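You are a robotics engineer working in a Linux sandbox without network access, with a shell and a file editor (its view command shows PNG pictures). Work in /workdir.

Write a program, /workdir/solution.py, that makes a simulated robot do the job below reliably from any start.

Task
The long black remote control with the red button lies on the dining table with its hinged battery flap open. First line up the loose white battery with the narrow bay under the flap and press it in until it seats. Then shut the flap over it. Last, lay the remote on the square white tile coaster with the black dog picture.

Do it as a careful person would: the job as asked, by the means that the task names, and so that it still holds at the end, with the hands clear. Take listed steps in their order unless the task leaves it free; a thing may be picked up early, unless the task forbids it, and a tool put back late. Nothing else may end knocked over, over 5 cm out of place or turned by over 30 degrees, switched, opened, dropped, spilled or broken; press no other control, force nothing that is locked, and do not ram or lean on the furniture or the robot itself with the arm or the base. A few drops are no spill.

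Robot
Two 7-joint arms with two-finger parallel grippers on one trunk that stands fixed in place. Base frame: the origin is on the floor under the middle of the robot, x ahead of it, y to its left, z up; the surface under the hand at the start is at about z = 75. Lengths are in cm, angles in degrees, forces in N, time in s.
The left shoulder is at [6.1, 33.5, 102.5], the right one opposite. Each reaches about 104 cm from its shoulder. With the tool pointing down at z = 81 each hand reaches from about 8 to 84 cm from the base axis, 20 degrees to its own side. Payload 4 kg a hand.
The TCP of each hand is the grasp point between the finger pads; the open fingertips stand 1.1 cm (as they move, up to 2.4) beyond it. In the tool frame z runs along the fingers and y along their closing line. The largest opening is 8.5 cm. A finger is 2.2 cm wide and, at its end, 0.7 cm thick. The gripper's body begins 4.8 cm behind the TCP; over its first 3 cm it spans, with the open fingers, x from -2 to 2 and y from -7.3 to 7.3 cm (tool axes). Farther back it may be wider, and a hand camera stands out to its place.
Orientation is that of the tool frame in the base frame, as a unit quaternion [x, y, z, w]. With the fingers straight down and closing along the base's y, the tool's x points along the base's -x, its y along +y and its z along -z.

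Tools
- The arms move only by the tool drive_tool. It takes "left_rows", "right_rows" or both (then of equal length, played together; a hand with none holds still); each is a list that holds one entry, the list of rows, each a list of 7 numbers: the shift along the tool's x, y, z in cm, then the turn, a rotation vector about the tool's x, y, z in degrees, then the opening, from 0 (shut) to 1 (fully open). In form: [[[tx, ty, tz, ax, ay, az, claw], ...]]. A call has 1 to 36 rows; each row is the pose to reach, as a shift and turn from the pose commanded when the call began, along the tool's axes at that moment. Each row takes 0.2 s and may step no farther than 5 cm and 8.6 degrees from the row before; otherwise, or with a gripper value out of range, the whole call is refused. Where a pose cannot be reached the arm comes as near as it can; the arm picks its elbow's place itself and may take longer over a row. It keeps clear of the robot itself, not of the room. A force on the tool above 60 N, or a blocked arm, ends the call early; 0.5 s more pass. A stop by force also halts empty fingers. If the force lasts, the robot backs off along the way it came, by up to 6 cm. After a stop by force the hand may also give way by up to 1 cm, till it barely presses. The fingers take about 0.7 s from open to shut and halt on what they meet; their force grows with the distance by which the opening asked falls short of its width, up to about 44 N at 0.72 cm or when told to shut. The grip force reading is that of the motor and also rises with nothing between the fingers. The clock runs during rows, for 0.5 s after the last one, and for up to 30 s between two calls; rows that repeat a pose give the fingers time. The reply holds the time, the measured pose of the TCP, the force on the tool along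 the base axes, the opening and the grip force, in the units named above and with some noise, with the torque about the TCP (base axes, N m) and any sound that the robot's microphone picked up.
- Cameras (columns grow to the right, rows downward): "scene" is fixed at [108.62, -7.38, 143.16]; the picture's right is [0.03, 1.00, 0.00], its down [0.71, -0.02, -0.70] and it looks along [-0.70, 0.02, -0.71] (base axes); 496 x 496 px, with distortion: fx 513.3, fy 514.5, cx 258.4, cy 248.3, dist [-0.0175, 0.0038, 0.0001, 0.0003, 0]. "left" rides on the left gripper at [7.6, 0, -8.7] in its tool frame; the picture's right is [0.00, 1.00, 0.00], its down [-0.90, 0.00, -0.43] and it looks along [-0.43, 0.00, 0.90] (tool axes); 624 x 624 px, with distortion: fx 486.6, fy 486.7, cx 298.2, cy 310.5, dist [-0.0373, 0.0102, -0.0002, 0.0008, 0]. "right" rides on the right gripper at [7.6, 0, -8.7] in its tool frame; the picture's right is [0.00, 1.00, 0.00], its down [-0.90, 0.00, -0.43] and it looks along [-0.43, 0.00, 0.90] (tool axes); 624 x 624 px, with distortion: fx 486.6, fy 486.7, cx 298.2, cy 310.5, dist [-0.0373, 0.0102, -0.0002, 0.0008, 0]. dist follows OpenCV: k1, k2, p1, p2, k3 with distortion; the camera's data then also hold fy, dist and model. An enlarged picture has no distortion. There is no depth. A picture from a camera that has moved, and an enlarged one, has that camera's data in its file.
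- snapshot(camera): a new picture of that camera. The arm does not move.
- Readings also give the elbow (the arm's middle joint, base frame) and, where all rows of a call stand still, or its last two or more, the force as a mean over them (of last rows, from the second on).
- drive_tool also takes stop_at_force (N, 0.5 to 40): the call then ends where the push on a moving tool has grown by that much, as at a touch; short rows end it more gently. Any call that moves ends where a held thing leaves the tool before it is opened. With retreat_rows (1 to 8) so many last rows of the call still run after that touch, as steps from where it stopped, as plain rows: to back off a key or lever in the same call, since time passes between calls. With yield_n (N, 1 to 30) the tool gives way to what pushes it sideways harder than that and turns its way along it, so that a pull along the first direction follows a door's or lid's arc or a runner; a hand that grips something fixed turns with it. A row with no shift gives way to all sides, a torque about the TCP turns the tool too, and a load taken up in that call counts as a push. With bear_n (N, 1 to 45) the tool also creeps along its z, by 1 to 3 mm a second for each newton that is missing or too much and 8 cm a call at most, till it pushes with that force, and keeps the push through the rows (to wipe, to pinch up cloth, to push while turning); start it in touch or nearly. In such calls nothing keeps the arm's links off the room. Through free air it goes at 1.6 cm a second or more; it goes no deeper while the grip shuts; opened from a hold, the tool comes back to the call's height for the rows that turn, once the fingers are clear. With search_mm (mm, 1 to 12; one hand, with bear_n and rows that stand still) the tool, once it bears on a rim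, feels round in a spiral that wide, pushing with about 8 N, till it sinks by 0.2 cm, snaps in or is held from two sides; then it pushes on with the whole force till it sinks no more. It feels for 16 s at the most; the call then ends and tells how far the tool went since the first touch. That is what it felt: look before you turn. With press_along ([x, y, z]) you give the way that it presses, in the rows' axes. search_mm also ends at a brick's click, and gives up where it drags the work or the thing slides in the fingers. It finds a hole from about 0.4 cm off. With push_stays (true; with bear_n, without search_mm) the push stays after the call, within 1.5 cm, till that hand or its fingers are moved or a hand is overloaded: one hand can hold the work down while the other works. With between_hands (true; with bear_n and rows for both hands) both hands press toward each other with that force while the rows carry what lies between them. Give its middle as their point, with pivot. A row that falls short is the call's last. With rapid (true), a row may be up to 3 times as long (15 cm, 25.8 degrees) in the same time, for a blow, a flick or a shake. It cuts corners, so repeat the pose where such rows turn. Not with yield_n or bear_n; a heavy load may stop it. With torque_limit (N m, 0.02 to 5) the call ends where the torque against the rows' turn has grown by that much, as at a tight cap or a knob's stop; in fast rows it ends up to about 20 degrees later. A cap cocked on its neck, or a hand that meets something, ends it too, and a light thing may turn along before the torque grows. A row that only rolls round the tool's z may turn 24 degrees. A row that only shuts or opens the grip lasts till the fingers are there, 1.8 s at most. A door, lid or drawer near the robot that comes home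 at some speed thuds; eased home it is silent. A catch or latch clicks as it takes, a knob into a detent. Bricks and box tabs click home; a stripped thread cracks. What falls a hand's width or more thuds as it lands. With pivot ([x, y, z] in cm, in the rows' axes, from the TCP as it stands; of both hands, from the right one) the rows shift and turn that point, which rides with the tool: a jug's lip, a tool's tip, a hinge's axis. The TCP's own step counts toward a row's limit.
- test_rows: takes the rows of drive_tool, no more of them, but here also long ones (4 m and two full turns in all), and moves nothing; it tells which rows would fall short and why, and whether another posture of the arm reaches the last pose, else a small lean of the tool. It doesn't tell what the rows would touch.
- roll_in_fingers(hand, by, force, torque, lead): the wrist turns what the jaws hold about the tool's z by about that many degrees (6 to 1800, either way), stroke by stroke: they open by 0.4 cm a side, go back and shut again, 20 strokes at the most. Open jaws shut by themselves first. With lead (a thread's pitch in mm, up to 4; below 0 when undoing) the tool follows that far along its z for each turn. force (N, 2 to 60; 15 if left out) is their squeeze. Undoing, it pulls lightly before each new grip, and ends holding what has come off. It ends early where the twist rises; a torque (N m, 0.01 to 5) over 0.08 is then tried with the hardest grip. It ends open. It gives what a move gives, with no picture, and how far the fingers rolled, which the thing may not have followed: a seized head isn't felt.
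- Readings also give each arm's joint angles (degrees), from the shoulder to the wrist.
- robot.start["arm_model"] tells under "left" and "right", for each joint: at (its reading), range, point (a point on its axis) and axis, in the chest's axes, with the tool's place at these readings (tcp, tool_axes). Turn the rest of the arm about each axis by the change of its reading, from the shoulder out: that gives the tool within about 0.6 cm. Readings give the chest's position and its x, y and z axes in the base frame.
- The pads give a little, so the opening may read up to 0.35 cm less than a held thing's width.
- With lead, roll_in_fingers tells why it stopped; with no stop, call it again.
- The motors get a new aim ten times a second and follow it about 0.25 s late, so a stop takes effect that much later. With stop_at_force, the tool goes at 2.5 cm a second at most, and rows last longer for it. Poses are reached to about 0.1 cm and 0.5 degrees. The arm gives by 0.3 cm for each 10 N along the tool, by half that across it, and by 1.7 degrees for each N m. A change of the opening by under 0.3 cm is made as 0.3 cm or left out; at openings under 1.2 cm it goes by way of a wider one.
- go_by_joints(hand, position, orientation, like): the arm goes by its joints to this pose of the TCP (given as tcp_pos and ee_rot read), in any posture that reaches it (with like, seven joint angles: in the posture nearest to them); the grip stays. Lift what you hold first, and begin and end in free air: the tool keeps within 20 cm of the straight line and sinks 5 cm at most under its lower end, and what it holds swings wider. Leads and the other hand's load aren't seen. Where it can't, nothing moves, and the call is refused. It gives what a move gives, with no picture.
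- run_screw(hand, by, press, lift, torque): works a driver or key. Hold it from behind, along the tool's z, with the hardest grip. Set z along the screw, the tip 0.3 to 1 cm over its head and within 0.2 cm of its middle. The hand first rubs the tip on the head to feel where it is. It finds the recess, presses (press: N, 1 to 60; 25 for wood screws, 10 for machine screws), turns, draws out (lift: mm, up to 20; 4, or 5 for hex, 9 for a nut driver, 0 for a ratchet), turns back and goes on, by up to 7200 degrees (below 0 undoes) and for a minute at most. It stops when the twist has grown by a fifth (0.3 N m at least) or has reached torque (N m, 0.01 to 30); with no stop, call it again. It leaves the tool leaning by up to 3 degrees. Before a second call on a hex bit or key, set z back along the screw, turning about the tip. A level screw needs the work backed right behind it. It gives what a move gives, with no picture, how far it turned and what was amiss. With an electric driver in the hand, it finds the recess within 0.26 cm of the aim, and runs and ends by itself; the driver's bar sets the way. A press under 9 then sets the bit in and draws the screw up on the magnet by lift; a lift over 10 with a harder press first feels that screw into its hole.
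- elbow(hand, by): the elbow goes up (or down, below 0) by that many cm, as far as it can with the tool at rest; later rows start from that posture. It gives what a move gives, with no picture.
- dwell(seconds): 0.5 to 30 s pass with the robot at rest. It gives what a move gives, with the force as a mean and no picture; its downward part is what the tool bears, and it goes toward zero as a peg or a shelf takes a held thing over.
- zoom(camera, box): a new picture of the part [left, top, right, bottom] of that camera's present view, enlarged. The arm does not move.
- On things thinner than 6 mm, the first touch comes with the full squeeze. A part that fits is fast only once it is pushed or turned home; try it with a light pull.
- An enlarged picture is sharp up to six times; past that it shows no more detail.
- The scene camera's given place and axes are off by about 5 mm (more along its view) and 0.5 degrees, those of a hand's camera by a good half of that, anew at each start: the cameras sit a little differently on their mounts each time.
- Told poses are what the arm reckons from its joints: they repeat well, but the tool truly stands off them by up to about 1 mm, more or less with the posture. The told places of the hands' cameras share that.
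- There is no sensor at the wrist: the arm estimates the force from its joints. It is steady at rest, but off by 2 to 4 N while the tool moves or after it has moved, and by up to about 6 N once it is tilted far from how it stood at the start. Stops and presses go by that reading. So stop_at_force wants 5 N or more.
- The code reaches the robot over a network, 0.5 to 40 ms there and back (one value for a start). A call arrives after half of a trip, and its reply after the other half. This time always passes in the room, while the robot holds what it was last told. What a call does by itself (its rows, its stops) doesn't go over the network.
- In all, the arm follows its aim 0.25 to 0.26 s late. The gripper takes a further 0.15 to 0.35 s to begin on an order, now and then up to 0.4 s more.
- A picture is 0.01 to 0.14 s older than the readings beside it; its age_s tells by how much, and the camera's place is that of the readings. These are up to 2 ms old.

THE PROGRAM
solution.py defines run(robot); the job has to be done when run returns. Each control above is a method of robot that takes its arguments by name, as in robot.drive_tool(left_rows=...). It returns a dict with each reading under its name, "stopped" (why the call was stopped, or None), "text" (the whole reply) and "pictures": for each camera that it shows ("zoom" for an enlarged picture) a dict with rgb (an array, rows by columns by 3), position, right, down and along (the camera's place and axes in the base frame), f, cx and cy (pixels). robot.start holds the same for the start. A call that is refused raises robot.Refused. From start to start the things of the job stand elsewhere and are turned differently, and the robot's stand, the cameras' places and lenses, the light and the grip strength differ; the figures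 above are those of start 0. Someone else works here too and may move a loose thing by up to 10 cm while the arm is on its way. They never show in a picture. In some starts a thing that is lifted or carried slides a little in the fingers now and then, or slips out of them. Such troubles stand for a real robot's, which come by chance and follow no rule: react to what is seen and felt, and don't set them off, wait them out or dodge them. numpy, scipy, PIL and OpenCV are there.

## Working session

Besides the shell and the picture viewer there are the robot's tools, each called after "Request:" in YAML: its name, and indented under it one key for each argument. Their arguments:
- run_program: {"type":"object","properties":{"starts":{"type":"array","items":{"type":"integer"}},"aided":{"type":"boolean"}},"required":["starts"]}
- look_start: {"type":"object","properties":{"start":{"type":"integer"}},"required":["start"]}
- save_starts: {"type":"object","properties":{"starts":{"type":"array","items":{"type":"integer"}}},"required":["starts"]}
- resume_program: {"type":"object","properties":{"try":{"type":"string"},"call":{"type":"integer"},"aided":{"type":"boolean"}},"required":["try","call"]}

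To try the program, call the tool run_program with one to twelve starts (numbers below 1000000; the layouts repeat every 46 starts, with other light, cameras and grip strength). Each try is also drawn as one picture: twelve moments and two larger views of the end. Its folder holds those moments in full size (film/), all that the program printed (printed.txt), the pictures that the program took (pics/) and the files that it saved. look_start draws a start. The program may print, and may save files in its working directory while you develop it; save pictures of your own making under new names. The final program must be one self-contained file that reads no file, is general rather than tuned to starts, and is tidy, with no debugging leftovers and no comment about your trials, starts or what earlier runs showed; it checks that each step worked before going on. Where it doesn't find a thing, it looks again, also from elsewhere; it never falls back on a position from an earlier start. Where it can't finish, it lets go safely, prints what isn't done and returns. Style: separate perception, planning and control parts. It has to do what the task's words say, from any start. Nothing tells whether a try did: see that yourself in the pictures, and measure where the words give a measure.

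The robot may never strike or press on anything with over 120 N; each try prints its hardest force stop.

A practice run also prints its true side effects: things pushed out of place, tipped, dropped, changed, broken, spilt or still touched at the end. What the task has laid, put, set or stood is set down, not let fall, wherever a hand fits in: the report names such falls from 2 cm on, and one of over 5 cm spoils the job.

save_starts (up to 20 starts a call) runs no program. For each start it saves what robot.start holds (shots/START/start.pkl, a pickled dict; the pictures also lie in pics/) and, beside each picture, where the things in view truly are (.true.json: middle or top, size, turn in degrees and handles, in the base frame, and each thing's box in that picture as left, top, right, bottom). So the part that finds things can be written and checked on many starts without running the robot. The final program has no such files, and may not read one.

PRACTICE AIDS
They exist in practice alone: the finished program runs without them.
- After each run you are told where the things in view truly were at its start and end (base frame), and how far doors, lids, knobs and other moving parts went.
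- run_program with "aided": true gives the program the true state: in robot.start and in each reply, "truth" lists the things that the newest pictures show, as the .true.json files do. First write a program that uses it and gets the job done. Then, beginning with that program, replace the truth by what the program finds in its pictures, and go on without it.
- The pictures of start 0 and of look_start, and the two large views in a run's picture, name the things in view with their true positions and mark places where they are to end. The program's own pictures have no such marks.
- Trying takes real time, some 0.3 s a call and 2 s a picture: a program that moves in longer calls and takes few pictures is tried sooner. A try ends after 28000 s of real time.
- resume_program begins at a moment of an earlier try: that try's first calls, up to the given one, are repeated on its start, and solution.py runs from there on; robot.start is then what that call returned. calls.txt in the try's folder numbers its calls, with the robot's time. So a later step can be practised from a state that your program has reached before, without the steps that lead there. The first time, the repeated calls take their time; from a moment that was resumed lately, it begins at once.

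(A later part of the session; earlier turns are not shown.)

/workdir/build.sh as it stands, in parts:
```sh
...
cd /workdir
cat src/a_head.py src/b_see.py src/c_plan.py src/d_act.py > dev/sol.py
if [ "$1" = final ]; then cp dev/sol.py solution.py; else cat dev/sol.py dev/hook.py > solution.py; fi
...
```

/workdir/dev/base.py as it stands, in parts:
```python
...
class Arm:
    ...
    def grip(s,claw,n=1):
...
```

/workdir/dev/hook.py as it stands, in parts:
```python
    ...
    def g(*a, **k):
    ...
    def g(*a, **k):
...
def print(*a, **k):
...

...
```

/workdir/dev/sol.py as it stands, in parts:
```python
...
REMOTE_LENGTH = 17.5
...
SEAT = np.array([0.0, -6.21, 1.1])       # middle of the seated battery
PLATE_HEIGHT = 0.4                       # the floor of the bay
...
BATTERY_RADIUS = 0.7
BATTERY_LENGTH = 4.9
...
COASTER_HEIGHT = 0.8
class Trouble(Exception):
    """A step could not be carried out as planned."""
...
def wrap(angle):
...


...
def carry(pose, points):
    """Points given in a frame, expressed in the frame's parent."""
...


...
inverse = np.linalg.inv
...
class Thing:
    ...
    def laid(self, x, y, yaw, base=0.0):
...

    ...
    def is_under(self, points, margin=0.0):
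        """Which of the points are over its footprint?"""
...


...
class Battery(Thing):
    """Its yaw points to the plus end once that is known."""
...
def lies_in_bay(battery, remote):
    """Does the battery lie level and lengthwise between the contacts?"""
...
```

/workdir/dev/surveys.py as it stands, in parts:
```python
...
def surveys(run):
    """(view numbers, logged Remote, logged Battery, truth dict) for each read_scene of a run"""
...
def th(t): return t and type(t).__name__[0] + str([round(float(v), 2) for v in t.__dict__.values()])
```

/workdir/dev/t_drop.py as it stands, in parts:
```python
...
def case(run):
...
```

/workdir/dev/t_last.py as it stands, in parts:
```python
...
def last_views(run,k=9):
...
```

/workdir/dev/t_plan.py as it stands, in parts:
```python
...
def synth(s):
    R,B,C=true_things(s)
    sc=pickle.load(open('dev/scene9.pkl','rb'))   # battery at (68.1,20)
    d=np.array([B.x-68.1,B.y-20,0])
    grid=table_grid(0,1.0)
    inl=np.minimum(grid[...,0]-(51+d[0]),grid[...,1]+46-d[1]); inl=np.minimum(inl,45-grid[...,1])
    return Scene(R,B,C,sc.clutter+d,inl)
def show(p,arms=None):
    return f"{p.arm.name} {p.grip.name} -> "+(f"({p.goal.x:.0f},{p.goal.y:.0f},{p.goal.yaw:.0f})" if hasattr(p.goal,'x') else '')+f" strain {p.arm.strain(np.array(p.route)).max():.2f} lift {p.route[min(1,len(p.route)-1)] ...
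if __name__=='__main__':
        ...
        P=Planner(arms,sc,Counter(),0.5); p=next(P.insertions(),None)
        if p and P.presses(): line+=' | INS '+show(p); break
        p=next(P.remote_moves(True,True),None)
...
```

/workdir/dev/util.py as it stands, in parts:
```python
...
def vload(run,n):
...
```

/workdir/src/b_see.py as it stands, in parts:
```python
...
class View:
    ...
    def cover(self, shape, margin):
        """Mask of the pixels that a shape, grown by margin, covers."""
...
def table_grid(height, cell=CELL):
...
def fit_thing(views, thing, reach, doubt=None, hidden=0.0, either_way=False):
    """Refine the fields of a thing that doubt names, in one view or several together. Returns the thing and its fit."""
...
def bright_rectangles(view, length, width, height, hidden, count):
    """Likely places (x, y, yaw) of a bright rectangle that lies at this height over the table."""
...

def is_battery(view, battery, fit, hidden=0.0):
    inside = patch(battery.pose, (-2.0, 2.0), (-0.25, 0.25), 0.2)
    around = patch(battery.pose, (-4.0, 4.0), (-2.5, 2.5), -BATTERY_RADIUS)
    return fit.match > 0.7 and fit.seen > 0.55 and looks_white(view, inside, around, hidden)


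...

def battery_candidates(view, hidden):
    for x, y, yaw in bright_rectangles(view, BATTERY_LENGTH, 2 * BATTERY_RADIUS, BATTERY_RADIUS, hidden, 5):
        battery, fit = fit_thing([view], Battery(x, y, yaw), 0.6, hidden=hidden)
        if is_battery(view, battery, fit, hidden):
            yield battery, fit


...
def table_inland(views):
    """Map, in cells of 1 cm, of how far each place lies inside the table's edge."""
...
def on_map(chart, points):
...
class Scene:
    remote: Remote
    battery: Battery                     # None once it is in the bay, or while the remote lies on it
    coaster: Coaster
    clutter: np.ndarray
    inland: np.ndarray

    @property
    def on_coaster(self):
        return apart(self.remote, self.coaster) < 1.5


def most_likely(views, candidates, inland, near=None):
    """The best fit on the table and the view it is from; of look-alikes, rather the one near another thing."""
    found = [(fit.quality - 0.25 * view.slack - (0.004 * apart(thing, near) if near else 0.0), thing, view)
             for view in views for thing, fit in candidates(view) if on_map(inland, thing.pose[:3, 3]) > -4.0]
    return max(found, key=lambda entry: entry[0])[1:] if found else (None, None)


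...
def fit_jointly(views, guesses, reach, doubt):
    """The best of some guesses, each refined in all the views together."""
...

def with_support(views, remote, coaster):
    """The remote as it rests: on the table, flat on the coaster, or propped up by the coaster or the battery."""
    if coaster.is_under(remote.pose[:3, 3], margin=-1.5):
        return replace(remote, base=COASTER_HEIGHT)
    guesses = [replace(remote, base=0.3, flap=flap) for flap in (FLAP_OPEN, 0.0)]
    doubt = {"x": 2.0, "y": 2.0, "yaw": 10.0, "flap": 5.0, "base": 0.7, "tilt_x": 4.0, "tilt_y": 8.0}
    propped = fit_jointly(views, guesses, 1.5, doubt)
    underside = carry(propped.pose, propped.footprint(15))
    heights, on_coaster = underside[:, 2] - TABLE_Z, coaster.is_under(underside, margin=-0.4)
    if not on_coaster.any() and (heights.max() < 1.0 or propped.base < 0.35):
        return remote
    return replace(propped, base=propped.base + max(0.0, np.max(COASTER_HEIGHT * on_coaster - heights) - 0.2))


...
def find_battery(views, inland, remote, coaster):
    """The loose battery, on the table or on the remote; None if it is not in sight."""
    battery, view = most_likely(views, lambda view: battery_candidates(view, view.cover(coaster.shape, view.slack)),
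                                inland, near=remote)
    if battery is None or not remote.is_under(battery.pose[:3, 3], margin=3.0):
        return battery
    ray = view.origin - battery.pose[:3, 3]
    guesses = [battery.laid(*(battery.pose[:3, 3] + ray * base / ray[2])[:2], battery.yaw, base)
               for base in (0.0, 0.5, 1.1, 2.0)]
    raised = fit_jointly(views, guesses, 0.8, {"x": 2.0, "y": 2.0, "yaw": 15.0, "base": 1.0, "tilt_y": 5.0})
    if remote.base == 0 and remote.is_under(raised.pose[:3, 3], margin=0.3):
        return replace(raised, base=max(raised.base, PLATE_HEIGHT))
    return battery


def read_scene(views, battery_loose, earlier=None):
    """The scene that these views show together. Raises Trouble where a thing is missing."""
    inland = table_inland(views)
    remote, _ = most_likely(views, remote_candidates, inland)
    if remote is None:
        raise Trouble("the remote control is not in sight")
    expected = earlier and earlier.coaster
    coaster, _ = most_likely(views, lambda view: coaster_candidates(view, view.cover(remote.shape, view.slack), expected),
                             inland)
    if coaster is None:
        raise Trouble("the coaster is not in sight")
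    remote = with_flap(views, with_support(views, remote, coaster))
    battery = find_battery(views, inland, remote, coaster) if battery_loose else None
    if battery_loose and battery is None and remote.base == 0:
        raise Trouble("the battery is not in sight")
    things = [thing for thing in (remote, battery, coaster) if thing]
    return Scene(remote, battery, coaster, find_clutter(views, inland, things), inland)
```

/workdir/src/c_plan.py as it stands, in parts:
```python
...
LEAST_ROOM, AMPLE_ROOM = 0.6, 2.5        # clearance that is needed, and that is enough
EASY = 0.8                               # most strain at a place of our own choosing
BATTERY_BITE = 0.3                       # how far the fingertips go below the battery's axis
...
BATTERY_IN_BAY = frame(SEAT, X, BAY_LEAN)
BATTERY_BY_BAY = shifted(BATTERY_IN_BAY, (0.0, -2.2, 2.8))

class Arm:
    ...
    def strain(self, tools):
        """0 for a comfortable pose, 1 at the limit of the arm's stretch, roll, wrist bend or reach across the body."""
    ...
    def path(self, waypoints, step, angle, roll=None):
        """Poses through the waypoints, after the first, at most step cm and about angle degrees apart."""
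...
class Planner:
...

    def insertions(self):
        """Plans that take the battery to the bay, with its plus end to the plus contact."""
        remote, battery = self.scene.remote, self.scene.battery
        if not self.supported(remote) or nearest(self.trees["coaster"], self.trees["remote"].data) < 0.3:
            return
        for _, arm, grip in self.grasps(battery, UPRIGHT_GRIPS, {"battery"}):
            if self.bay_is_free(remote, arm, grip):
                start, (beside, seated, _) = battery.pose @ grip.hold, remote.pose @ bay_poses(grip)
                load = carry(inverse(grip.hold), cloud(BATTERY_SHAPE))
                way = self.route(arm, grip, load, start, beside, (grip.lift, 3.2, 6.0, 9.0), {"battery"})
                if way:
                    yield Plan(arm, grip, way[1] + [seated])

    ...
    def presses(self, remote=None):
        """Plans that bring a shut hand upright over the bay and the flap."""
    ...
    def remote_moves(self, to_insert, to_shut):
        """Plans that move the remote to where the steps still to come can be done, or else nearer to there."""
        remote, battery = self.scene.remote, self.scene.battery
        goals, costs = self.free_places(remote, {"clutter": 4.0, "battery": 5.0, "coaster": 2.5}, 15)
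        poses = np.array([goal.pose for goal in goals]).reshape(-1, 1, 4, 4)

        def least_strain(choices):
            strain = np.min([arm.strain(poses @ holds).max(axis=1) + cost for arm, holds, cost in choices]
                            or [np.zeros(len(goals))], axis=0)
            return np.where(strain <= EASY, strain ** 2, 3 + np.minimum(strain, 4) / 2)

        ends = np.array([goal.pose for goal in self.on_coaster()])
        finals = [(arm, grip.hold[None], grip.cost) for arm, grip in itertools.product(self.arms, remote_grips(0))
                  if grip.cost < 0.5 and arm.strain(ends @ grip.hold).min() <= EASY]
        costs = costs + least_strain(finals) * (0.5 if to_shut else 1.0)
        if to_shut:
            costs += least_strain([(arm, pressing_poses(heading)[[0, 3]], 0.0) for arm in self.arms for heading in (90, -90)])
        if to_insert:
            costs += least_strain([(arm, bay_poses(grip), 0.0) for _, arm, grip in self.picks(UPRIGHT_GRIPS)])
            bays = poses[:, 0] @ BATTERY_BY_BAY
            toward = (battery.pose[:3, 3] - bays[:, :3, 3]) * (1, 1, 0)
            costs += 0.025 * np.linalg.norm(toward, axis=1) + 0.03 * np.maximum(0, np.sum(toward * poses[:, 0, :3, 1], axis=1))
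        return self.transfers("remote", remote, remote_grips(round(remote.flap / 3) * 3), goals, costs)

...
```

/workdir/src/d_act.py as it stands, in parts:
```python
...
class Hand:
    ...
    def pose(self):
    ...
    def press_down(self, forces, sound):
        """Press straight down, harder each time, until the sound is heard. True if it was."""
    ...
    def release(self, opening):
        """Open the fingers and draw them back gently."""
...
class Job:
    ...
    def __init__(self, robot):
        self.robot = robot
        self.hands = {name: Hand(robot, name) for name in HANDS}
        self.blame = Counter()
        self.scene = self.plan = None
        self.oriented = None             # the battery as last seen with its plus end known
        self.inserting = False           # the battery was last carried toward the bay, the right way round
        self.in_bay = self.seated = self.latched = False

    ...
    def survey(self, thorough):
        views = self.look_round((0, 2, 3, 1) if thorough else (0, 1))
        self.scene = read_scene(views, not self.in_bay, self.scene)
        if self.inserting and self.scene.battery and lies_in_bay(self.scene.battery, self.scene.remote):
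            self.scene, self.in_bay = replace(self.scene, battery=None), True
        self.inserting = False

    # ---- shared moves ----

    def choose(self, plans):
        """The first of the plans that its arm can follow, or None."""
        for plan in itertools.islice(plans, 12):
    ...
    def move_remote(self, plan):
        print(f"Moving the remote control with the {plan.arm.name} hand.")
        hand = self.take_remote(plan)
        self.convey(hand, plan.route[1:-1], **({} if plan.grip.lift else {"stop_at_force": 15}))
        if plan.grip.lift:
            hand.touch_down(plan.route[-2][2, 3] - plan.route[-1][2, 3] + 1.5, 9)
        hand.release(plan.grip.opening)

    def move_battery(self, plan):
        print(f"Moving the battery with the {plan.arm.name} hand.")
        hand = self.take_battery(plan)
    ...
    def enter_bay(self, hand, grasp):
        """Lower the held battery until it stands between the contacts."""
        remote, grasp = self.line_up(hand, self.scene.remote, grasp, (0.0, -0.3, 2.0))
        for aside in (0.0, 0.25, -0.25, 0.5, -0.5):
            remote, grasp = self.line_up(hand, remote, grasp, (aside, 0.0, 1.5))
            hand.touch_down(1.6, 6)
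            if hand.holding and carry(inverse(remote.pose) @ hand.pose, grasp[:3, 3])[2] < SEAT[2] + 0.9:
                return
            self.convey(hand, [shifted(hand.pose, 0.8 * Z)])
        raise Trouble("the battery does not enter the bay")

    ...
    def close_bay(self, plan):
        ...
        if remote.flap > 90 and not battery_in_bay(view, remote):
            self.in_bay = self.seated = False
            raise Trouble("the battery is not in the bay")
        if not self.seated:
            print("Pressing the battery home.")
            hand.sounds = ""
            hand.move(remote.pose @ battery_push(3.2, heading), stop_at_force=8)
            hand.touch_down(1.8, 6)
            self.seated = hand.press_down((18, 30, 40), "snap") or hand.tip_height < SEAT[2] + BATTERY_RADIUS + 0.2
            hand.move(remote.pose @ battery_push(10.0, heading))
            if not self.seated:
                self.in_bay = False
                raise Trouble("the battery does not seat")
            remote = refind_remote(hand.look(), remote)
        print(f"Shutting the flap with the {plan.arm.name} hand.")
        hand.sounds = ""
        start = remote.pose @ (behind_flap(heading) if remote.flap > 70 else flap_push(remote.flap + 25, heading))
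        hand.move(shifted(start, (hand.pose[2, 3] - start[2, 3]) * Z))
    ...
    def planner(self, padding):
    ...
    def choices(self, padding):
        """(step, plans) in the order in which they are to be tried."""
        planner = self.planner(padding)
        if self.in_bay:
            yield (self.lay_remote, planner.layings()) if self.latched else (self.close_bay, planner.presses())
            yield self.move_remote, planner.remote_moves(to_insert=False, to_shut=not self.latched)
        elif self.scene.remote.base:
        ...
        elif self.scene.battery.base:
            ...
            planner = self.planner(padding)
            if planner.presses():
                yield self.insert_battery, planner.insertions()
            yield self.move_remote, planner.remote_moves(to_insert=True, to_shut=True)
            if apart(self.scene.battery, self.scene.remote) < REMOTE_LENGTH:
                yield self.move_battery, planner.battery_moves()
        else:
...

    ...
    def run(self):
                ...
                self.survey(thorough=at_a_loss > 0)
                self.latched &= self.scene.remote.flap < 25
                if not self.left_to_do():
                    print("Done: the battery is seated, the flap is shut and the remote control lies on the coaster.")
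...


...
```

```bash
cd /workdir && python3 - <<'E'
import sys; sys.path.insert(0,'/workdir/dev'); from sub import sub
sub('b_see.py',
('''def battery_candidates(view, hidden):
    for x, y, yaw in bright_rectangles(view, BATTERY_LENGTH, 2 * BATTERY_RADIUS, BATTERY_RADIUS, hidden, 5):
        battery, fit = fit_thing([view], Battery(x, y, yaw), 0.6, hidden=hidden)
        if is_battery(view, battery, fit, hidden):
            yield battery, fit
''','''def at_height(view, thing, base):
    """The thing moved along the view's line of sight till it lies at this height."""
    place = thing.pose[:3, 3]
    ray = view.origin - place
    return thing.laid(*(place + ray * (base - thing.base) / ray[2])[:2], thing.yaw, base)


def battery_candidates(view, hidden, remote):
    for x, y, yaw in bright_rectangles(view, BATTERY_LENGTH, 2 * BATTERY_RADIUS, BATTERY_RADIUS, hidden, 5):
        guess = Battery(x, y, yaw)
        for base in (0.0, 1.1, 2.0) if remote.is_under(guess.pose[:3, 3], margin=2.0) else (0.0,):
            battery, fit = fit_thing([view], at_height(view, guess, base), 0.6, hidden=hidden)
            if is_battery(view, battery, fit, hidden):
                yield battery, fit
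'''),
('''             for view in views for thing, fit in candidates(view) if on_map(inland, thing.pose[:3, 3]) > -4.0]''',
'''             for view in views for thing, fit in candidates(view)
             if on_map(inland, thing.pose[:3, 3]) > -2.0 - max(thing.size) / 2]'''),
('''def with_support(views, remote, coaster):
    """The remote as it rests: on the table, flat on the coaster, or propped up by the coaster or the battery."""
    if coaster.is_under(remote.pose[:3, 3], margin=-1.5):
        return replace(remote, base=COASTER_HEIGHT)
''','''def with_support(views, remote, coaster, best_view):
    """The remote as it rests: on the table, flat on the coaster, or propped up by the coaster or the battery."""
    if coaster.is_under(remote.pose[:3, 3], margin=-1.5):
        return at_height(best_view, remote, COASTER_HEIGHT)
'''),
('''    battery, view = most_likely(views, lambda view: battery_candidates(view, view.cover(coaster.shape, view.slack)),
                                inland, near=remote)
    if battery is None or not remote.is_under(battery.pose[:3, 3], margin=3.0):
        return battery
    ray = view.origin - battery.pose[:3, 3]
    guesses = [battery.laid(*(battery.pose[:3, 3] + ray * base / ray[2])[:2], battery.yaw, base)
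               for base in (0.0, 0.5, 1.1, 2.0)]
    raised = fit_jointly(views, guesses, 0.8, {"x": 2.0, "y": 2.0, "yaw": 15.0, "base": 1.0, "tilt_y": 5.0})
    if remote.base == 0 and remote.is_under(raised.pose[:3, 3], margin=0.3):
        return replace(raised, base=max(raised.base, PLATE_HEIGHT))
    return battery
''','''    battery, best_view = most_likely(
        views, lambda view: battery_candidates(view, view.cover(coaster.shape, view.slack), remote), inland, near=remote)
    if battery is None or not remote.is_under(battery.pose[:3, 3], margin=3.0):
        return battery
    guesses = [at_height(best_view, battery, base) for base in (0.5, 0.0, 1.1, 2.0)]
    raised = fit_jointly(views, guesses, 0.8, {"x": 2.0, "y": 2.0, "yaw": 15.0, "base": 1.0, "tilt_y": 5.0})
    if remote.base == 0 and remote.is_under(raised.pose[:3, 3], margin=0.3):
        return replace(raised, base=max(raised.base, PLATE_HEIGHT))
    return at_height(best_view, battery, 0.0)
'''),
('''    """The scene that these views show together. Raises Trouble where a thing is missing."""''',
'''    """The scene that these views show together. Raises Trouble where the remote or the coaster is missing."""'''),
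('    remote, _ = most_likely(views, remote_candidates, inland)','    remote, best_view = most_likely(views, remote_candidates, inland)'),
('with_support(views, remote, coaster))','with_support(views, remote, coaster, best_view))'),
('''    if battery_loose and battery is None and remote.base == 0:
        raise Trouble("the battery is not in sight")
''',''),
('# None once it is in the bay, or while the remote lies on it','# None once it is in the bay, or if it is not in sight'),
)
sub('c_plan.py',
('(0.0, -2.2, 2.8))','(0.0, -3.4, 1.6))'),
('''EASY = 0.8 ''','''LEAST_RUN_OUT, AMPLE_RUN_OUT = 18, 30    # table that is wanted beyond the bay, for the battery can roll
EASY = 0.8 '''),
('''    def insertions(self):''','''    def run_out(self, poses):
        """How much table there is, straight on from the open end of a remote at each of these poses."""
        track = np.array([(0.0, -REMOTE_LENGTH / 2 - way, 0.0, 1.0) for way in range(AMPLE_RUN_OUT)])
        on_table = on_map(self.scene.inland, track @ np.swapaxes(poses, -1, -2)) > 0
        return np.logical_and.accumulate(on_table, axis=-1).sum(axis=-1)

    def insertions(self):'''),
('''            bays = poses[:, 0] @ BATTERY_BY_BAY
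''','''            costs += 0.03 * (AMPLE_RUN_OUT - self.run_out(poses[:, 0]))
            bays = poses[:, 0] @ BATTERY_BY_BAY
'''),
)
sub('d_act.py',
('''        self.scene = read_scene(views, not self.in_bay, self.scene)
        if self.inserting and self.scene.battery and lies_in_bay(self.scene.battery, self.scene.remote):
            self.scene, self.in_bay = replace(self.scene, battery=None), True
        self.inserting = False
''','''        self.scene = read_scene(views, not self.in_bay, self.scene)
        remote, battery = self.scene.remote, self.scene.battery
        if self.inserting and (battery is None or lies_in_bay(battery, remote)):
            self.scene, self.in_bay = replace(self.scene, battery=None), True
        self.inserting = False
        self.latched &= remote.flap < 25
        if not (battery or self.in_bay or remote.base):
            raise Trouble("the battery is not in sight")
'''),
('''                self.latched &= self.scene.remote.flap < 25
''',''),
('(0.0, -0.3, 2.0))','(0.0, -0.6, 1.6))'),
('''            self.seated = hand.press_down((18, 30, 40), "snap") or hand.tip_height < SEAT[2] + BATTERY_RADIUS + 0.2
''','''            snapped = hand.press_down((18, 30, 40), "snap")
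            self.seated = snapped or -0.5 < hand.tip_height - SEAT[2] - BATTERY_RADIUS < 0.2
'''),
('''            if planner.presses():
                yield self.insert_battery, planner.insertions()
            yield self.move_remote, planner.remote_moves(to_insert=True, to_shut=True)
''','''            steps = [(self.insert_battery, planner.insertions() if planner.presses() else ()),
                     (self.move_remote, planner.remote_moves(to_insert=True, to_shut=True))]
            near_edge = planner.run_out(self.scene.remote.pose) < LEAST_RUN_OUT
            yield from reversed(steps) if near_edge and self.times_moved < 2 else steps
'''),
('''        hand.release(plan.grip.opening)

    def move_battery''','''        hand.release(plan.grip.opening)
        self.times_moved += 1

    def move_battery'''),
('''        self.inserting = False           #''','''        self.times_moved = 0             # how often the remote was put in a better place
        self.inserting = False           #'''),
)
E
./build.sh
python3 - <<'E'
s=open('/workdir/dev/t_plan.py').read()
s=s.replace("inl=np.minimum(inl,45-grid[...,1])","inl=np.minimum(inl,55-grid[...,1])").replace("if p and P.presses(): line+=' | INS '+show(p); break","ro=P.run_out(sc.remote.pose)\n        if p and P.presses() and (ro>=LEAST_RUN_OUT or k>=2): line+=f' | INS ro{ro} '+show(p); break")
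s=s.replace("""f" strain {p.arm.strain(np.array(p.route)).max():.2f} lift""","""f" s{p.arm.strain(np.array(p.route)).max():.1f} l""").replace("{p.arm.name} {p.grip.name}","{p.arm.name[0]} {p.grip.name}")
open('/workdir/dev/t_plan.py','w').write(s)
E
cat > dev/t_inl.py <<'E'
from t_last import *
for run in ('019_start1','019_start21','019_start25','019_start30'):
    ns=next(surveys(run))[0]; inl=table_inland([vload(run,n) for n in ns]); g=table_grid(0,1.)
    print(run,[(x,g[x-35][inl[x-35]>0][:,1].min(initial=99),g[x-35][inl[x-35]>0][:,1].max(initial=-99)) for x in (53,58,65,75,85)])
for run in ('020_start23','020_start9'):
    vs=last_views(run)
    for sel in ([vs[i] for i in (0,3,4,7,8)],vs):
        try: sc=read_scene(sel,run[-1]=='3'); print(run,th(sc.remote),th(sc.battery),sc.battery and lies_in_bay(sc.battery,sc.remote))
        except Trouble as e: print(run,e)
from t_drop import case
for s in (6,15,12,23,22,38):
    run=f'018_start{s}'; ns,R,b=case(run); vs=[vload(run,n) for n in ns]; vs=[vs[i] for i in (0,3,4,7,8)]
    sc=read_scene(vs,True); print(s,b and (carry(inverse(R.pose),b[0]).round(2),wrap(b[1]-R.yaw)),sc.battery and (carry(inverse(sc.remote.pose),sc.battery.pose[:3,3]).round(2),th(sc.battery),lies_in_bay(sc.battery,sc.remote)))
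E
(python3 dev/t_plan.py > dev/plans.txt 2>&1 &); python3 dev/t_inl.py 2>&1 | sed 's/np.float64//g'; python3 dev/t_rs.py 019_start24; sleep 60; sed -e 's/body, //g' -e 's/battery, //' dev/plans.txt | cut -c1-220
```

```text
019_start1 [(53, (-39.0), (41.0)), (58, (-39.0), (46.0)), (65, (-39.0), (51.0)), (75, (-39.0), (58.0)), (85, (-39.0), (64.0))]
019_start21 [(53, (-4.0), (41.0)), (58, (-39.0), (45.0)), (65, (-39.0), (50.0)), (75, (-39.0), (56.0)), (85, (-39.0), (62.0))]
019_start25 [(53, (0.0), (39.0)), (58, (-39.0), (43.0)), (65, (-47.0), (49.0)), (75, (-48.0), (53.0)), (85, (-48.0), (55.0))]
019_start30 [(53, (-4.0), (37.0)), (58, (-43.0), (45.0)), (65, (-43.0), (49.0)), (75, (-43.0), (56.0)), (85, (-43.0), (62.0))]
020_start23 R[63.24, 8.08, 194.23, 0.0, 0.0, 0.0, 118.98] B[61.86, 14.2, 13.45, 0.86, 0.0, -0.04] True
020_start23 R[63.27, 8.03, 194.27, 0.0, 0.0, 0.0, 118.45] B[61.77, 14.21, 14.15, 0.94, 0.0, -1.22] True
020_start9 R[52.17, -34.69, 150.42, 0.6, 0.0, 0.0, 0.33] None None
020_start9 R[52.39, -34.04, 150.79, 1.17, -2.64, -5.45, 0.0] None None
6 (array([-0.15, -8.7 ,  1.1 ]), 0.0) (array([-0.11, -8.67,  1.1 ]), 'B[57.56, 8.22, 90.12, 0.4, 0.0, -0.26]', np.False_)
15 (array([-0.11, -6.34,  1.8 ]), 3.0) (array([ 0.01, -6.39,  2.06]), 'B[57.74, 1.23, 55.96, 1.36, 0.0, -0.67]', np.True_)
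12 (array([-0.09, -6.32,  1.8 ]), 0.0) (array([ 0.05, -6.36,  1.75]), 'B[61.21, 8.96, 39.28, 1.05, 0.0, 0.11]', np.True_)
23 (array([-0.06, -8.  ,  1.1 ]), 21.0) (array([-0.27, -8.05,  1.1 ]), 'B[61.5, 12.96, 18.87, 0.4, 0.0, 1.96]', np.False_)
22 (array([ 1.14, -5.79,  1.8 ]), 4.0) (array([ 1.35, -6.56,  2.49]), 'B[58.19, 3.02, 45.55, 1.79, 0.0, -2.13]', np.False_)
38 (array([-0.07, -6.29,  1.2 ]), 0.0) (array([ 0.03, -6.29,  1.1 ]), 'B[58.53, 13.48, 45.13, 0.4, 0.0, 1.41]', np.True_)
019_start24 0 5 ok [-0.44 -0.15  0.   -0.56] 5s
019_start24 1 5 ok [ 0.28  0.06  0.   -0.34] 5s
019_start24 2 5 ok [0.25 0.1  0.   0.33] 3s
019_start24 3 5 ok [ 0.26 -0.02  0.    0.09] 3s
019_start24 4 5 R[60.49, -33.74, 170.08, 0.8, 0.0, 0.0, 0.0] None ([61.7, -34.0, 76.8], 170.0, 0) -0.0 ([62.9, -27.8, 76.9], 170.0, 12) [-1.24  0.05  0.    0.08] 2s
 0 R(64,-4,32)  | MOVE r (3.0, -90, 0) -> (61,-5,180) s0.3 l 2.5 | INS ro30 l (180, 0, 0) ->  s0.1 l 1.5 | LAY r (1.0, -90, 0) -> (58,-30,170) s0.1 l 3.3 1s
 1 R(83,6,62)  | MOVE l (1.0, -90, 30) -> (57,17,180) s0.8 l 2.5 | INS ro30 l (180, 0, 0) ->  s0.0 l 1.5 | LAY l (1.0, 90, 0) -> (59,0,180) s0.2 l 3.3 1s
 2 R(86,8,-72)  | MOVE l (-2.3, 90, 42) -> (67,-15,195) s0.2 l 2.5 | INS ro30 l (180, 0, 0) ->  s0.6 l 1.5 | LAY r (1.0, -90, 0) -> (58,3,200) s0.3 l 3.3 1s
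 3 R(92,-2,-150)  | MOVE r (flap, -1, 45) -> (67,-9,195) s0.6 l 0.0 | INS ro30 l (180, 0, 0) ->  s0.6 l 1.5 | LAY r (1.0, 90, 0) -> (60,-34,200) s0.4 l 3.3 1s
 4 R(77,-9,-35)  | MOVE r (-2.3, 90, 42) -> (69,-11,210) s0.4 l 2.5 | INS ro28 l (180, 0, 0) ->  s0.2 l 1.5 | LAY r (3.0, 90, 0) -> (60,-18,210) s0.5 l 3.3 1s
 5 R(86,-4,141)  | MOVE r (flap, -1, 35) -> (67,-19,210) s0.5 l 0.0 | INS ro24 l (180, 0, 0) ->  s0.4 l 3.2 | LAY r (1.0, 90, 0) -> (59,-4,220) s0.1 l 3.3 2s
 6 R(66,8,-91)  | MOVE l (6.5, 90, 15) -> (57,9,180) s0.0 l 2.5 | INS ro30 l (180, 0, 0) ->  s0.0 l 1.5 | LAY r (1.0, -90, 0) -> (67,-9,180) s0.3 l 3.3 1s
 7 R(72,-1,27)  | MOVE l (1.0, -90, 15) -> (61,1,150) s0.4 l 2.5 | INS ro30 l (180, 0, 0) ->  s0.3 l 1.5 | LAY r (1.0, -90, 0) -> (57,-29,150) s0.2 l 3.3 1s
 8 R(94,-8,-103)  | MOVE l (-2.3, 90, 54) -> (59,1,180) s0.7 l 2.5 | INS ro30 l (180, 0, 0) ->  s0.2 l 1.5 | LAY r (1.0, -90, 0) -> (64,-18,180) s0.2 l 3.3 1s
 9 R(59,-4,146)  | INS ro30 l (180, 0, 0) ->  s0.4 l 1.5 | LAY r (1.0, -90, 0) -> (56,-37,150) s0.1 l 3.3 0s
10 R(83,5,-92)  | MOVE l (-2.3, 90, 42) -> (63,-5,195) s0.1 l 2.5 | INS ro30 l (180, 0, 0) ->  s0.0 l 1.5 | LAY r (1.0, -90, 0) -> (56,-39,160) s0.1 l 3.3 1s
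11 R(82,1,-84)  | MOVE l (-2.3, 90, 42) -> (63,-5,195) s0.2 l 2.5 | INS ro30 l (180, 0, 0) ->  s0.0 l 1.5 | LAY r (1.0, -90, 0) -> (60,-30,170) s0.1 l 3.3 1s
12 R(57,14,40)  | INS ro30 l (180, 0, 0) ->  s1.0 l 1.5 | LAY l (1.0, -90, 0) -> (57,-5,40) s0.3 l 3.3 0s
13 R(92,-1,43)  | MOVE r (flap, 1, 45) -> (63,11,75) s0.2 l 0.0 | MOVE l (3.0, -90, 0) -> (61,5,150) s0.3 l 2.5 | INS ro30 l (180, 0, 0) ->  s0.2 l 1.5 | LAY r (1.0, -90, 0) -> (60,-28,150) s0.4 l 3.3 2s
14 R(88,0,-84)  | MOVE l (-2.3, 90, 54) -> (59,-21,180) s0.2 l 2.5 | INS ro30 l (180, 0, 0) ->  s0.6 l 1.5 | LAY r (1.0, -90, 0) -> (57,-1,180) s0.1 l 3.3 1s
15 R(63,-3,-128)  | MOVE r (3.0, 90, 0) -> (61,-3,195) s0.4 l 2.5 | INS ro30 l (180, 0, 0) ->  s0.2 l 1.5 | LAY r (1.0, -90, 0) -> (60,-23,180) s0.1 l 3.3 1s
16 R(71,-2,167)  | MOVE r (1.0, -90, 15) -> (61,3,165) s0.3 l 2.5 | INS ro30 l (180, 0, 0) ->  s0.0 l 1.5 | LAY r (1.0, -90, 0) -> (57,-35,160) s0.2 l 3.3 1s
17 R(88,-5,-39)  | MOVE r (-2.3, 90, 42) -> (65,-23,210) s0.5 l 2.5 | INS ro20 l (180, 0, 0) ->  s0.5 l 3.2 | LAY r (1.0, 90, 0) -> (60,-3,220) s0.1 l 3.3 1s
18 R(79,1,100)  | MOVE r (1.0, -90, 30) -> (57,9,180) s0.1 l 2.5 | INS ro30 l (180, 0, 0) ->  s0.0 l 1.5 | LAY r (1.0, -90, 0) -> (59,-11,180) s0.3 l 3.3 1s
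19 R(70,6,-77)  | MOVE l (6.5, 90, 15) -> (69,27,270) s0.7 l 2.5 | MOVE l (3.0, 90, 0) -> (69,31,270) s0.4 l 2.5 | INS ro5 l (180, 0, 0) ->  s0.8 l 1.5 | LAY l (1.0, 90, 30) -> (70,-12,250) s0.3 l 3.3 9s
20 R(82,6,-108)  | MOVE l (-2.3, 90, 42) -> (63,5,180) s0.2 l 2.5 | INS ro30 l (180, 0, 0) ->  s0.6 l 1.5 | LAY r (1.0, -90, 15) -> (62,-23,170) s0.1 l 3.3 1s
21 R(63,6,-2)  | MOVE l (3.0, -90, 0) -> (65,9,165) s0.4 l 2.5 | INS ro30 l (180, 0, 0) ->  s0.5 l 1.5 | LAY r (1.0, -90, 15) -> (61,-12,160) s0.3 l 3.3 1s
22 R(67,8,-95)  | MOVE l (6.5, 90, 15) -> (61,-5,180) s0.3 l 2.5 | INS ro30 l (180, 0, 0) ->  s0.2 l 1.5 | LAY r (1.0, -90, 0) -> (56,-43,160) s0.2 l 3.3 1s
23 R(70,9,-70)  | MOVE l (6.5, 90, 15) -> (63,7,180) s0.5 l 2.5 | INS ro30 l (180, 0, 0) ->  s0.6 l 1.5 | LAY r (1.0, -90, 15) -> (60,-15,180) s0.2 l 3.3 1s
24 R(81,-4,-107)  | MOVE l (-2.3, 90, 42) -> (67,-11,195) s0.1 l 2.5 | INS ro30 l (180, 0, 0) ->  s0.6 l 1.5 | LAY r (1.0, 90, 0) -> (61,-34,200) s0.3 l 3.3 1s
25 R(70,-1,-125)  | MOVE l (-2.3, 90, 42) -> (67,-9,195) s0.0 l 2.5 | INS ro30 l (180, 0, 0) ->  s0.8 l 1.5 | LAY r (1.0, 90, 0) -> (60,-43,200) s0.4 l 3.3 1s
26 R(90,-2,-8)  | MOVE l (flap, 1, 45) -> (65,7,270) s0.3 l 0.0 | MOVE l (3.0, 90, 0) -> (61,3,180) s0.5 l 2.5 | INS ro30 l (180, 0, 0) ->  s0.0 l 1.5 | LAY r (1.0, -90, 0) -> (59,-32,170) s0.3 l 3.3 2s
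27 R(77,1,7)  | MOVE l (1.0, -90, 42) -> (65,29,165) s0.6 l 2.5 | INS ro19 l (180, 0, 0) ->  s1.0 l 1.5 | LAY l (1.0, -90, 0) -> (65,-2,160) s0.7 l 3.3 48s
28 R(84,3,-25)  | MOVE r (-2.3, 90, 42) -> (67,-17,195) s0.6 l 2.5 | INS ro30 l (180, 0, 0) ->  s0.8 l 1.5 | LAY r (1.0, -90, 0) -> (62,2,190) s0.4 l 3.3 1s
29 R(69,-10,55)  | MOVE r (3.0, -90, 0) -> (65,-9,180) s0.2 l 2.5 | INS ro30 l (180, 0, 0) ->  s0.8 l 1.5 | LAY r (1.0, -90, 0) -> (64,-34,170) s0.2 l 3.3 1s
30 R(71,2,93)  | MOVE r (1.0, -90, 15) -> (63,5,180) s0.3 l 2.5 | INS ro30 l (180, 0, 0) ->  s0.6 l 1.5 | LAY r (1.0, -90, 15) -> (60,-16,180) s0.2 l 3.3 1s
31 R(76,2,39)  | MOVE l (1.0, -90, 15) -> (63,1,180) s0.9 l 2.5 | INS ro30 l (180, 0, 0) ->  s0.8 l 1.5 | LAY r (1.0, -90, 15) -> (74,-18,160) s0.2 l 3.3 1s
32 R(79,-5,29)  | MOVE l (1.0, -90, 42) -> (65,11,165) s0.7 l 2.5 | INS ro30 l (180, 0, 0) ->  s0.5 l 1.5 | LAY r (1.0, -90, 15) -> (62,-25,160) s0.4 l 3.3 1s
33 R(84,0,-95)  | MOVE l (-2.3, 90, 42) -> (61,5,180) s0.2 l 2.5 | INS ro30 l (180, 0, 0) ->  s0.0 l 1.5 | LAY r (1.0, -90, 0) -> (61,-12,180) s0.4 l 3.3 1s
34 R(90,-7,70)  | MOVE r (3.0, -90, 54) -> (61,3,165) s0.5 l 2.5 | INS ro30 l (180, 0, 0) ->  s0.0 l 1.5 | LAY r (1.0, -90, 0) -> (57,-22,170) s0.3 l 3.3 1s
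35 R(70,-11,-175)  | MOVE r (1.0, -90, 15) -> (61,-7,180) s0.4 l 2.5 | INS ro30 l (180, 0, 0) ->  s0.0 l 1.5 | LAY r (1.0, -90, 0) -> (56,-31,170) s0.1 l 3.3 1s
36 R(81,-3,-36)  | MOVE r (-2.3, 90, 42) -> (65,-5,210) s0.5 l 2.5 | INS ro20 l (180, 0, 0) ->  s0.0 l 1.5 | LAY r (1.0, 90, 0) -> (58,-22,210) s0.3 l 3.3 1s
37 R(92,-10,52)  | MOVE l (6.5, -90, 42) -> (57,13,180) s0.9 l 2.5 | INS ro30 l (180, 0, 0) ->  s0.1 l 1.5 | LAY r (1.0, -90, 15) -> (63,-12,180) s0.2 l 3.3 29s
38 R(63,13,-65)  | MOVE l (3.0, 90, 0) -> (61,7,180) s0.1 l 2.5 | INS ro30 l (180, 0, 0) ->  s0.0 l 1.5 | LAY r (1.0, -90, 15) -> (59,-17,170) s0.1 l 3.3 1s
39 R(56,2,-154)  | MOVE r (3.0, -90, 0) -> (61,-5,180) s0.2 l 2.5 | INS ro30 l (180, 0, 0) ->  s0.2 l 1.5 | LAY r (1.0, -90, 0) -> (57,-30,170) s0.1 l 3.3 1s
40 R(86,-7,99)  | MOVE r (1.0, -90, 42) -> (63,5,165) s0.0 l 2.5 | INS ro30 l (180, 0, 0) ->  s0.0 l 1.5 | LAY r (1.0, -90, 15) -> (62,-14,160) s0.1 l 3.3 1s
41 R(87,-0,0)  | MOVE l (flap, 1, 45) -> (67,-17,285) s0.3 l 0.0 | MOVE r (3.0, 90, 0) -> (61,-23,195) s0.4 l 2.5 | INS ro30 l (180, 0, 0) ->  s0.5 l 1.5 | LAY r (1.0, 90, 0) -> (57,-3,220) s0.2 l 3.3 10s
42 R(80,1,133)  | MOVE r (1.0, -90, 30) -> (63,7,180) s0.2 l 2.5 | INS ro30 l (180, 0, 0) ->  s0.6 l 1.5 | LAY r (1.0, -90, 15) -> (62,-11,180) s0.2 l 3.3 1s
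43 R(82,1,-47)  | MOVE r (-2.3, 90, 42) -> (65,-7,210) s0.5 l 2.5 | INS ro20 l (180, 0, 0) ->  s0.1 l 1.5 | LAY r (1.0, 90, 0) -> (56,-23,210) s0.2 l 3.3 1s
44 R(76,5,117)  | MOVE r (1.0, -90, 30) -> (61,3,165) s0.1 l 2.5 | INS ro30 l (180, 0, 0) ->  s0.0 l 1.5 | LAY r (1.0, -90, 0) -> (59,-22,160) s0.2 l 3.3 1s
45 R(62,-9,116)  | MOVE r (3.0, -90, 0) -> (61,-7,180) s0.0 l 2.5 | INS ro30 l (180, 0, 0) ->  s0.0 l 1.5 | LAY r (1.0, -90, 0) -> (58,-33,170) s0.2 l 3.3 1s
```

```bash
cd /workdir && ls -la . src dev runs | head -120 && wc -l src/*.py solution.py && cat build.sh
```

```text
.:
total 128
drwxr-xr-x  8 agent agent  4096 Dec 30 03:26 .
drwxr-xr-x 22 root  root   4096 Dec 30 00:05 ..
-rwxr-xr-x  1 agent agent   260 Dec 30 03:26 build.sh
drwxr-xr-x  4 agent agent  4096 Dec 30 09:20 dev
drwxr-xr-x  2 agent agent  4096 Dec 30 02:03 pics
drwxr-xr-x 80 agent agent  4096 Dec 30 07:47 runs
drwxr-xr-x 48 agent agent  4096 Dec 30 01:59 shots
-rw-r--r--  1 agent agent 86251 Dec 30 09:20 solution.py
drwxr-xr-x  2 agent agent  4096 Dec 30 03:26 src
drwxr-xr-x  3 agent agent  4096 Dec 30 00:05 start0
-rw-r--r--  1 agent agent  1064 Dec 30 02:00 tbl.py

dev:
total 2076
drwxr-xr-x 4 agent agent   4096 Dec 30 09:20 .
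drwxr-xr-x 8 agent agent   4096 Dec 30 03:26 ..
-rw-r--r-- 1 agent agent   3314 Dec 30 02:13 base.py
-rw-r--r-- 1 agent agent   1546 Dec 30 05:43 ds.py
-rw-r--r-- 1 agent agent   1199 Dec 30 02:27 fam.py
-rw-r--r-- 1 agent agent    562 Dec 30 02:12 gam.py
-rw-r--r-- 1 agent agent   2615 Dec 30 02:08 geo.py
-rw-r--r-- 1 agent agent   1790 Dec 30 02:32 grip.py
-rw-r--r-- 1 agent agent   3842 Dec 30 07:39 hook.py
-rw-r--r-- 1 agent agent   1085 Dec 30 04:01 lg.py
-rw-r--r-- 1 agent agent    674 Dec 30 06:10 mkscen.py
-rw-r--r-- 1 agent agent 340793 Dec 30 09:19 o.png
-rw-r--r-- 1 agent agent   8288 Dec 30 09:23 plans.txt
-rw-r--r-- 1 agent agent   5389 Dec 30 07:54 rs.txt
-rw-r--r-- 1 agent agent   1495 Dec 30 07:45 scen_all.py
-rw-r--r-- 1 agent agent    630 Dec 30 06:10 scen_drop.py
-rw-r--r-- 1 agent agent 147326 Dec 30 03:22 scene11.pkl
-rw-r--r-- 1 agent agent 136757 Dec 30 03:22 scene17.pkl
-rw-r--r-- 1 agent agent 133997 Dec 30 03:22 scene2.pkl
-rw-r--r-- 1 agent agent 145862 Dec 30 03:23 scene22.pkl
-rw-r--r-- 1 agent agent 137021 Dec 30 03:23 scene25.pkl
-rw-r--r-- 1 agent agent 137837 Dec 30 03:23 scene27.pkl
-rw-r--r-- 1 agent agent 110885 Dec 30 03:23 scene29.pkl
-rw-r--r-- 1 agent agent 129653 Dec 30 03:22 scene3.pkl
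-rw-r--r-- 1 agent agent 139325 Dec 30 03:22 scene5.pkl
-rw-r--r-- 1 agent agent 133613 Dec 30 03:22 scene8.pkl
-rw-r--r-- 1 agent agent 139709 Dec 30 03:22 scene9.pkl
-rw-r--r-- 1 agent agent    537 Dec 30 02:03 sheet.py
-rw-r--r-- 1 agent agent  82409 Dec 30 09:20 sol.py
drwxr-xr-x 2 agent agent   4096 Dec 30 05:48 src_016
drwxr-xr-x 2 agent agent   4096 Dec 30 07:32 src_019
-rw-r--r-- 1 agent agent    179 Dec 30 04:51 sub.py
-rw-r--r-- 1 agent agent    798 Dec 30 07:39 surveys.py
-rw-r--r-- 1 agent agent    426 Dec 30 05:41 t1.py
-rw-r--r-- 1 agent agent   1152 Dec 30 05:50 t41.py
-rw-r--r-- 1 agent agent    698 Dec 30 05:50 t41b.py
-rw-r--r-- 1 agent agent    690 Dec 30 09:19 t_23.py
-rw-r--r-- 1 agent agent    530 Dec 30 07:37 t_bay.py
-rw-r--r-- 1 agent agent    973 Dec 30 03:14 t_cal.py
-rw-r--r-- 1 agent agent    339 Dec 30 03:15 t_cal2.py
-rw-r--r-- 1 agent agent    701 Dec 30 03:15 t_cal3.py
-rw-r--r-- 1 agent agent    794 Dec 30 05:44 t_close.py
-rw-r--r-- 1 agent agent    829 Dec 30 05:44 t_close2.py
-rw-r--r-- 1 agent agent    864 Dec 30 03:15 t_det.py
-rw-r--r-- 1 agent agent   1027 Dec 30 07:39 t_drop.py
-rw-r--r-- 1 agent agent    994 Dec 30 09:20 t_inl.py
-rw-r--r-- 1 agent agent   1076 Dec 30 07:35 t_jb.py
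-rw-r--r-- 1 agent agent    785 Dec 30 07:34 t_joint.py
-rw-r--r-- 1 agent agent    653 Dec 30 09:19 t_last.py
-rw-r--r-- 1 agent agent   1654 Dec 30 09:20 t_plan.py
-rw-r--r-- 1 agent agent    614 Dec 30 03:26 t_pol.py
-rw-r--r-- 1 agent agent    857 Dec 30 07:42 t_rs.py
-rw-r--r-- 1 agent agent   1152 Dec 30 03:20 t_scene.py
-rw-r--r-- 1 agent agent   2008 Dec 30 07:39 util.py

runs:
total 320
drwxr-xr-x 80 agent agent 4096 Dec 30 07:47 .
drwxr-xr-x  8 agent agent 4096 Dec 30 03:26 ..
drwxr-xr-x  3 agent agent 4096 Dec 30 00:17 002_start1
drwxr-xr-x  4 agent agent 4096 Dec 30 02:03 005_start0
drwxr-xr-x  4 agent agent 4096 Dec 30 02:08 006_start21
drwxr-xr-x  4 agent agent 4096 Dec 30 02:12 007_start21
drwxr-xr-x  4 agent agent 4096 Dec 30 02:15 008_start21
drwxr-xr-x  4 agent agent 4096 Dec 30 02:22 009_start21
drwxr-xr-x  4 agent agent 4096 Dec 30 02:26 010_start21
drwxr-xr-x  4 agent agent 4096 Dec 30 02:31 011_start13
drwxr-xr-x  4 agent agent 4096 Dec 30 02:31 011_start14
drwxr-xr-x  4 agent agent 4096 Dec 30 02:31 011_start26
drwxr-xr-x  4 agent agent 4096 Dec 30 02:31 011_start8
drwxr-xr-x  4 agent agent 4096 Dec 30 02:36 012_start11
drwxr-xr-x  4 agent agent 4096 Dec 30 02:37 012_start12
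drwxr-xr-x  4 agent agent 4096 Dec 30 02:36 012_start17
drwxr-xr-x  4 agent agent 4096 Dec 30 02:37 012_start2
drwxr-xr-x  4 agent agent 4096 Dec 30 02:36 012_start22
drwxr-xr-x  4 agent agent 4096 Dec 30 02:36 012_start25
drwxr-xr-x  4 agent agent 4096 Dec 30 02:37 012_start27
drwxr-xr-x  4 agent agent 4096 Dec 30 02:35 012_start29
drwxr-xr-x  4 agent agent 4096 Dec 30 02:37 012_start3
drwxr-xr-x  4 agent agent 4096 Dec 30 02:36 012_start5
drwxr-xr-x  4 agent agent 4096 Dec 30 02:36 012_start8
drwxr-xr-x  4 agent agent 4096 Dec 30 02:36 012_start9
drwxr-xr-x  4 agent agent 4096 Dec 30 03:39 013_start9
drwxr-xr-x  4 agent agent 4096 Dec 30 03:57 014_start9
drwxr-xr-x  4 agent agent 4096 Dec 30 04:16 015_start0
drwxr-xr-x  4 agent agent 4096 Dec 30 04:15 015_start2
drwxr-xr-x  4 agent agent 4096 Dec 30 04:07 015_start26
drwxr-xr-x  4 agent agent 4096 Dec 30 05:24 016_start12
drwxr-xr-x  4 agent agent 4096 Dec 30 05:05 016_start13
drwxr-xr-x  4 agent agent 4096 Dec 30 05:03 016_start26
drwxr-xr-x  4 agent agent 4096 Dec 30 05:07 016_start29
drwxr-xr-x  4 agent agent 4096 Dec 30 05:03 016_start3
drwxr-xr-x  4 agent agent 4096 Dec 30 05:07 016_start37
drwxr-xr-x  4 agent agent 4096 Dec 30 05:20 016_start41
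drwxr-xr-x  4 agent agent 4096 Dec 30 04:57 016_start8
drwxr-xr-x  4 agent agent 4096 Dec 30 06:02 017_start10
drwxr-xr-x  4 agent agent 4096 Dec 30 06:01 017_start12
drwxr-xr-x  4 agent agent 4096 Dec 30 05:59 017_start15
drwxr-xr-x  4 agent agent 4096 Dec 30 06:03 017_start16
drwxr-xr-x  4 agent agent 4096 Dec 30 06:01 017_start18
drwxr-xr-x  4 agent agent 4096 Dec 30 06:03 017_start19
drwxr-xr-x  4 agent agent 4096 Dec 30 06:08 017_start20
drwxr-xr-x  4 agent agent 4096 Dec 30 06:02 017_start4
drwxr-xr-x  4 agent agent 4096 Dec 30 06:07 017_start41
   244 src/a_head.py
   554 src/b_see.py
   415 src/c_plan.py
   457 src/d_act.py
  1749 solution.py
  3419 total
#!/bin/bash
cd /workdir
cat src/a_head.py src/b_see.py src/c_plan.py src/d_act.py > dev/sol.py
if [ "$1" = final ]; then cp dev/sol.py solution.py; else cat dev/sol.py dev/hook.py > solution.py; fi
python3 -c "import ast;ast.parse(open('solution.py').read())"
```

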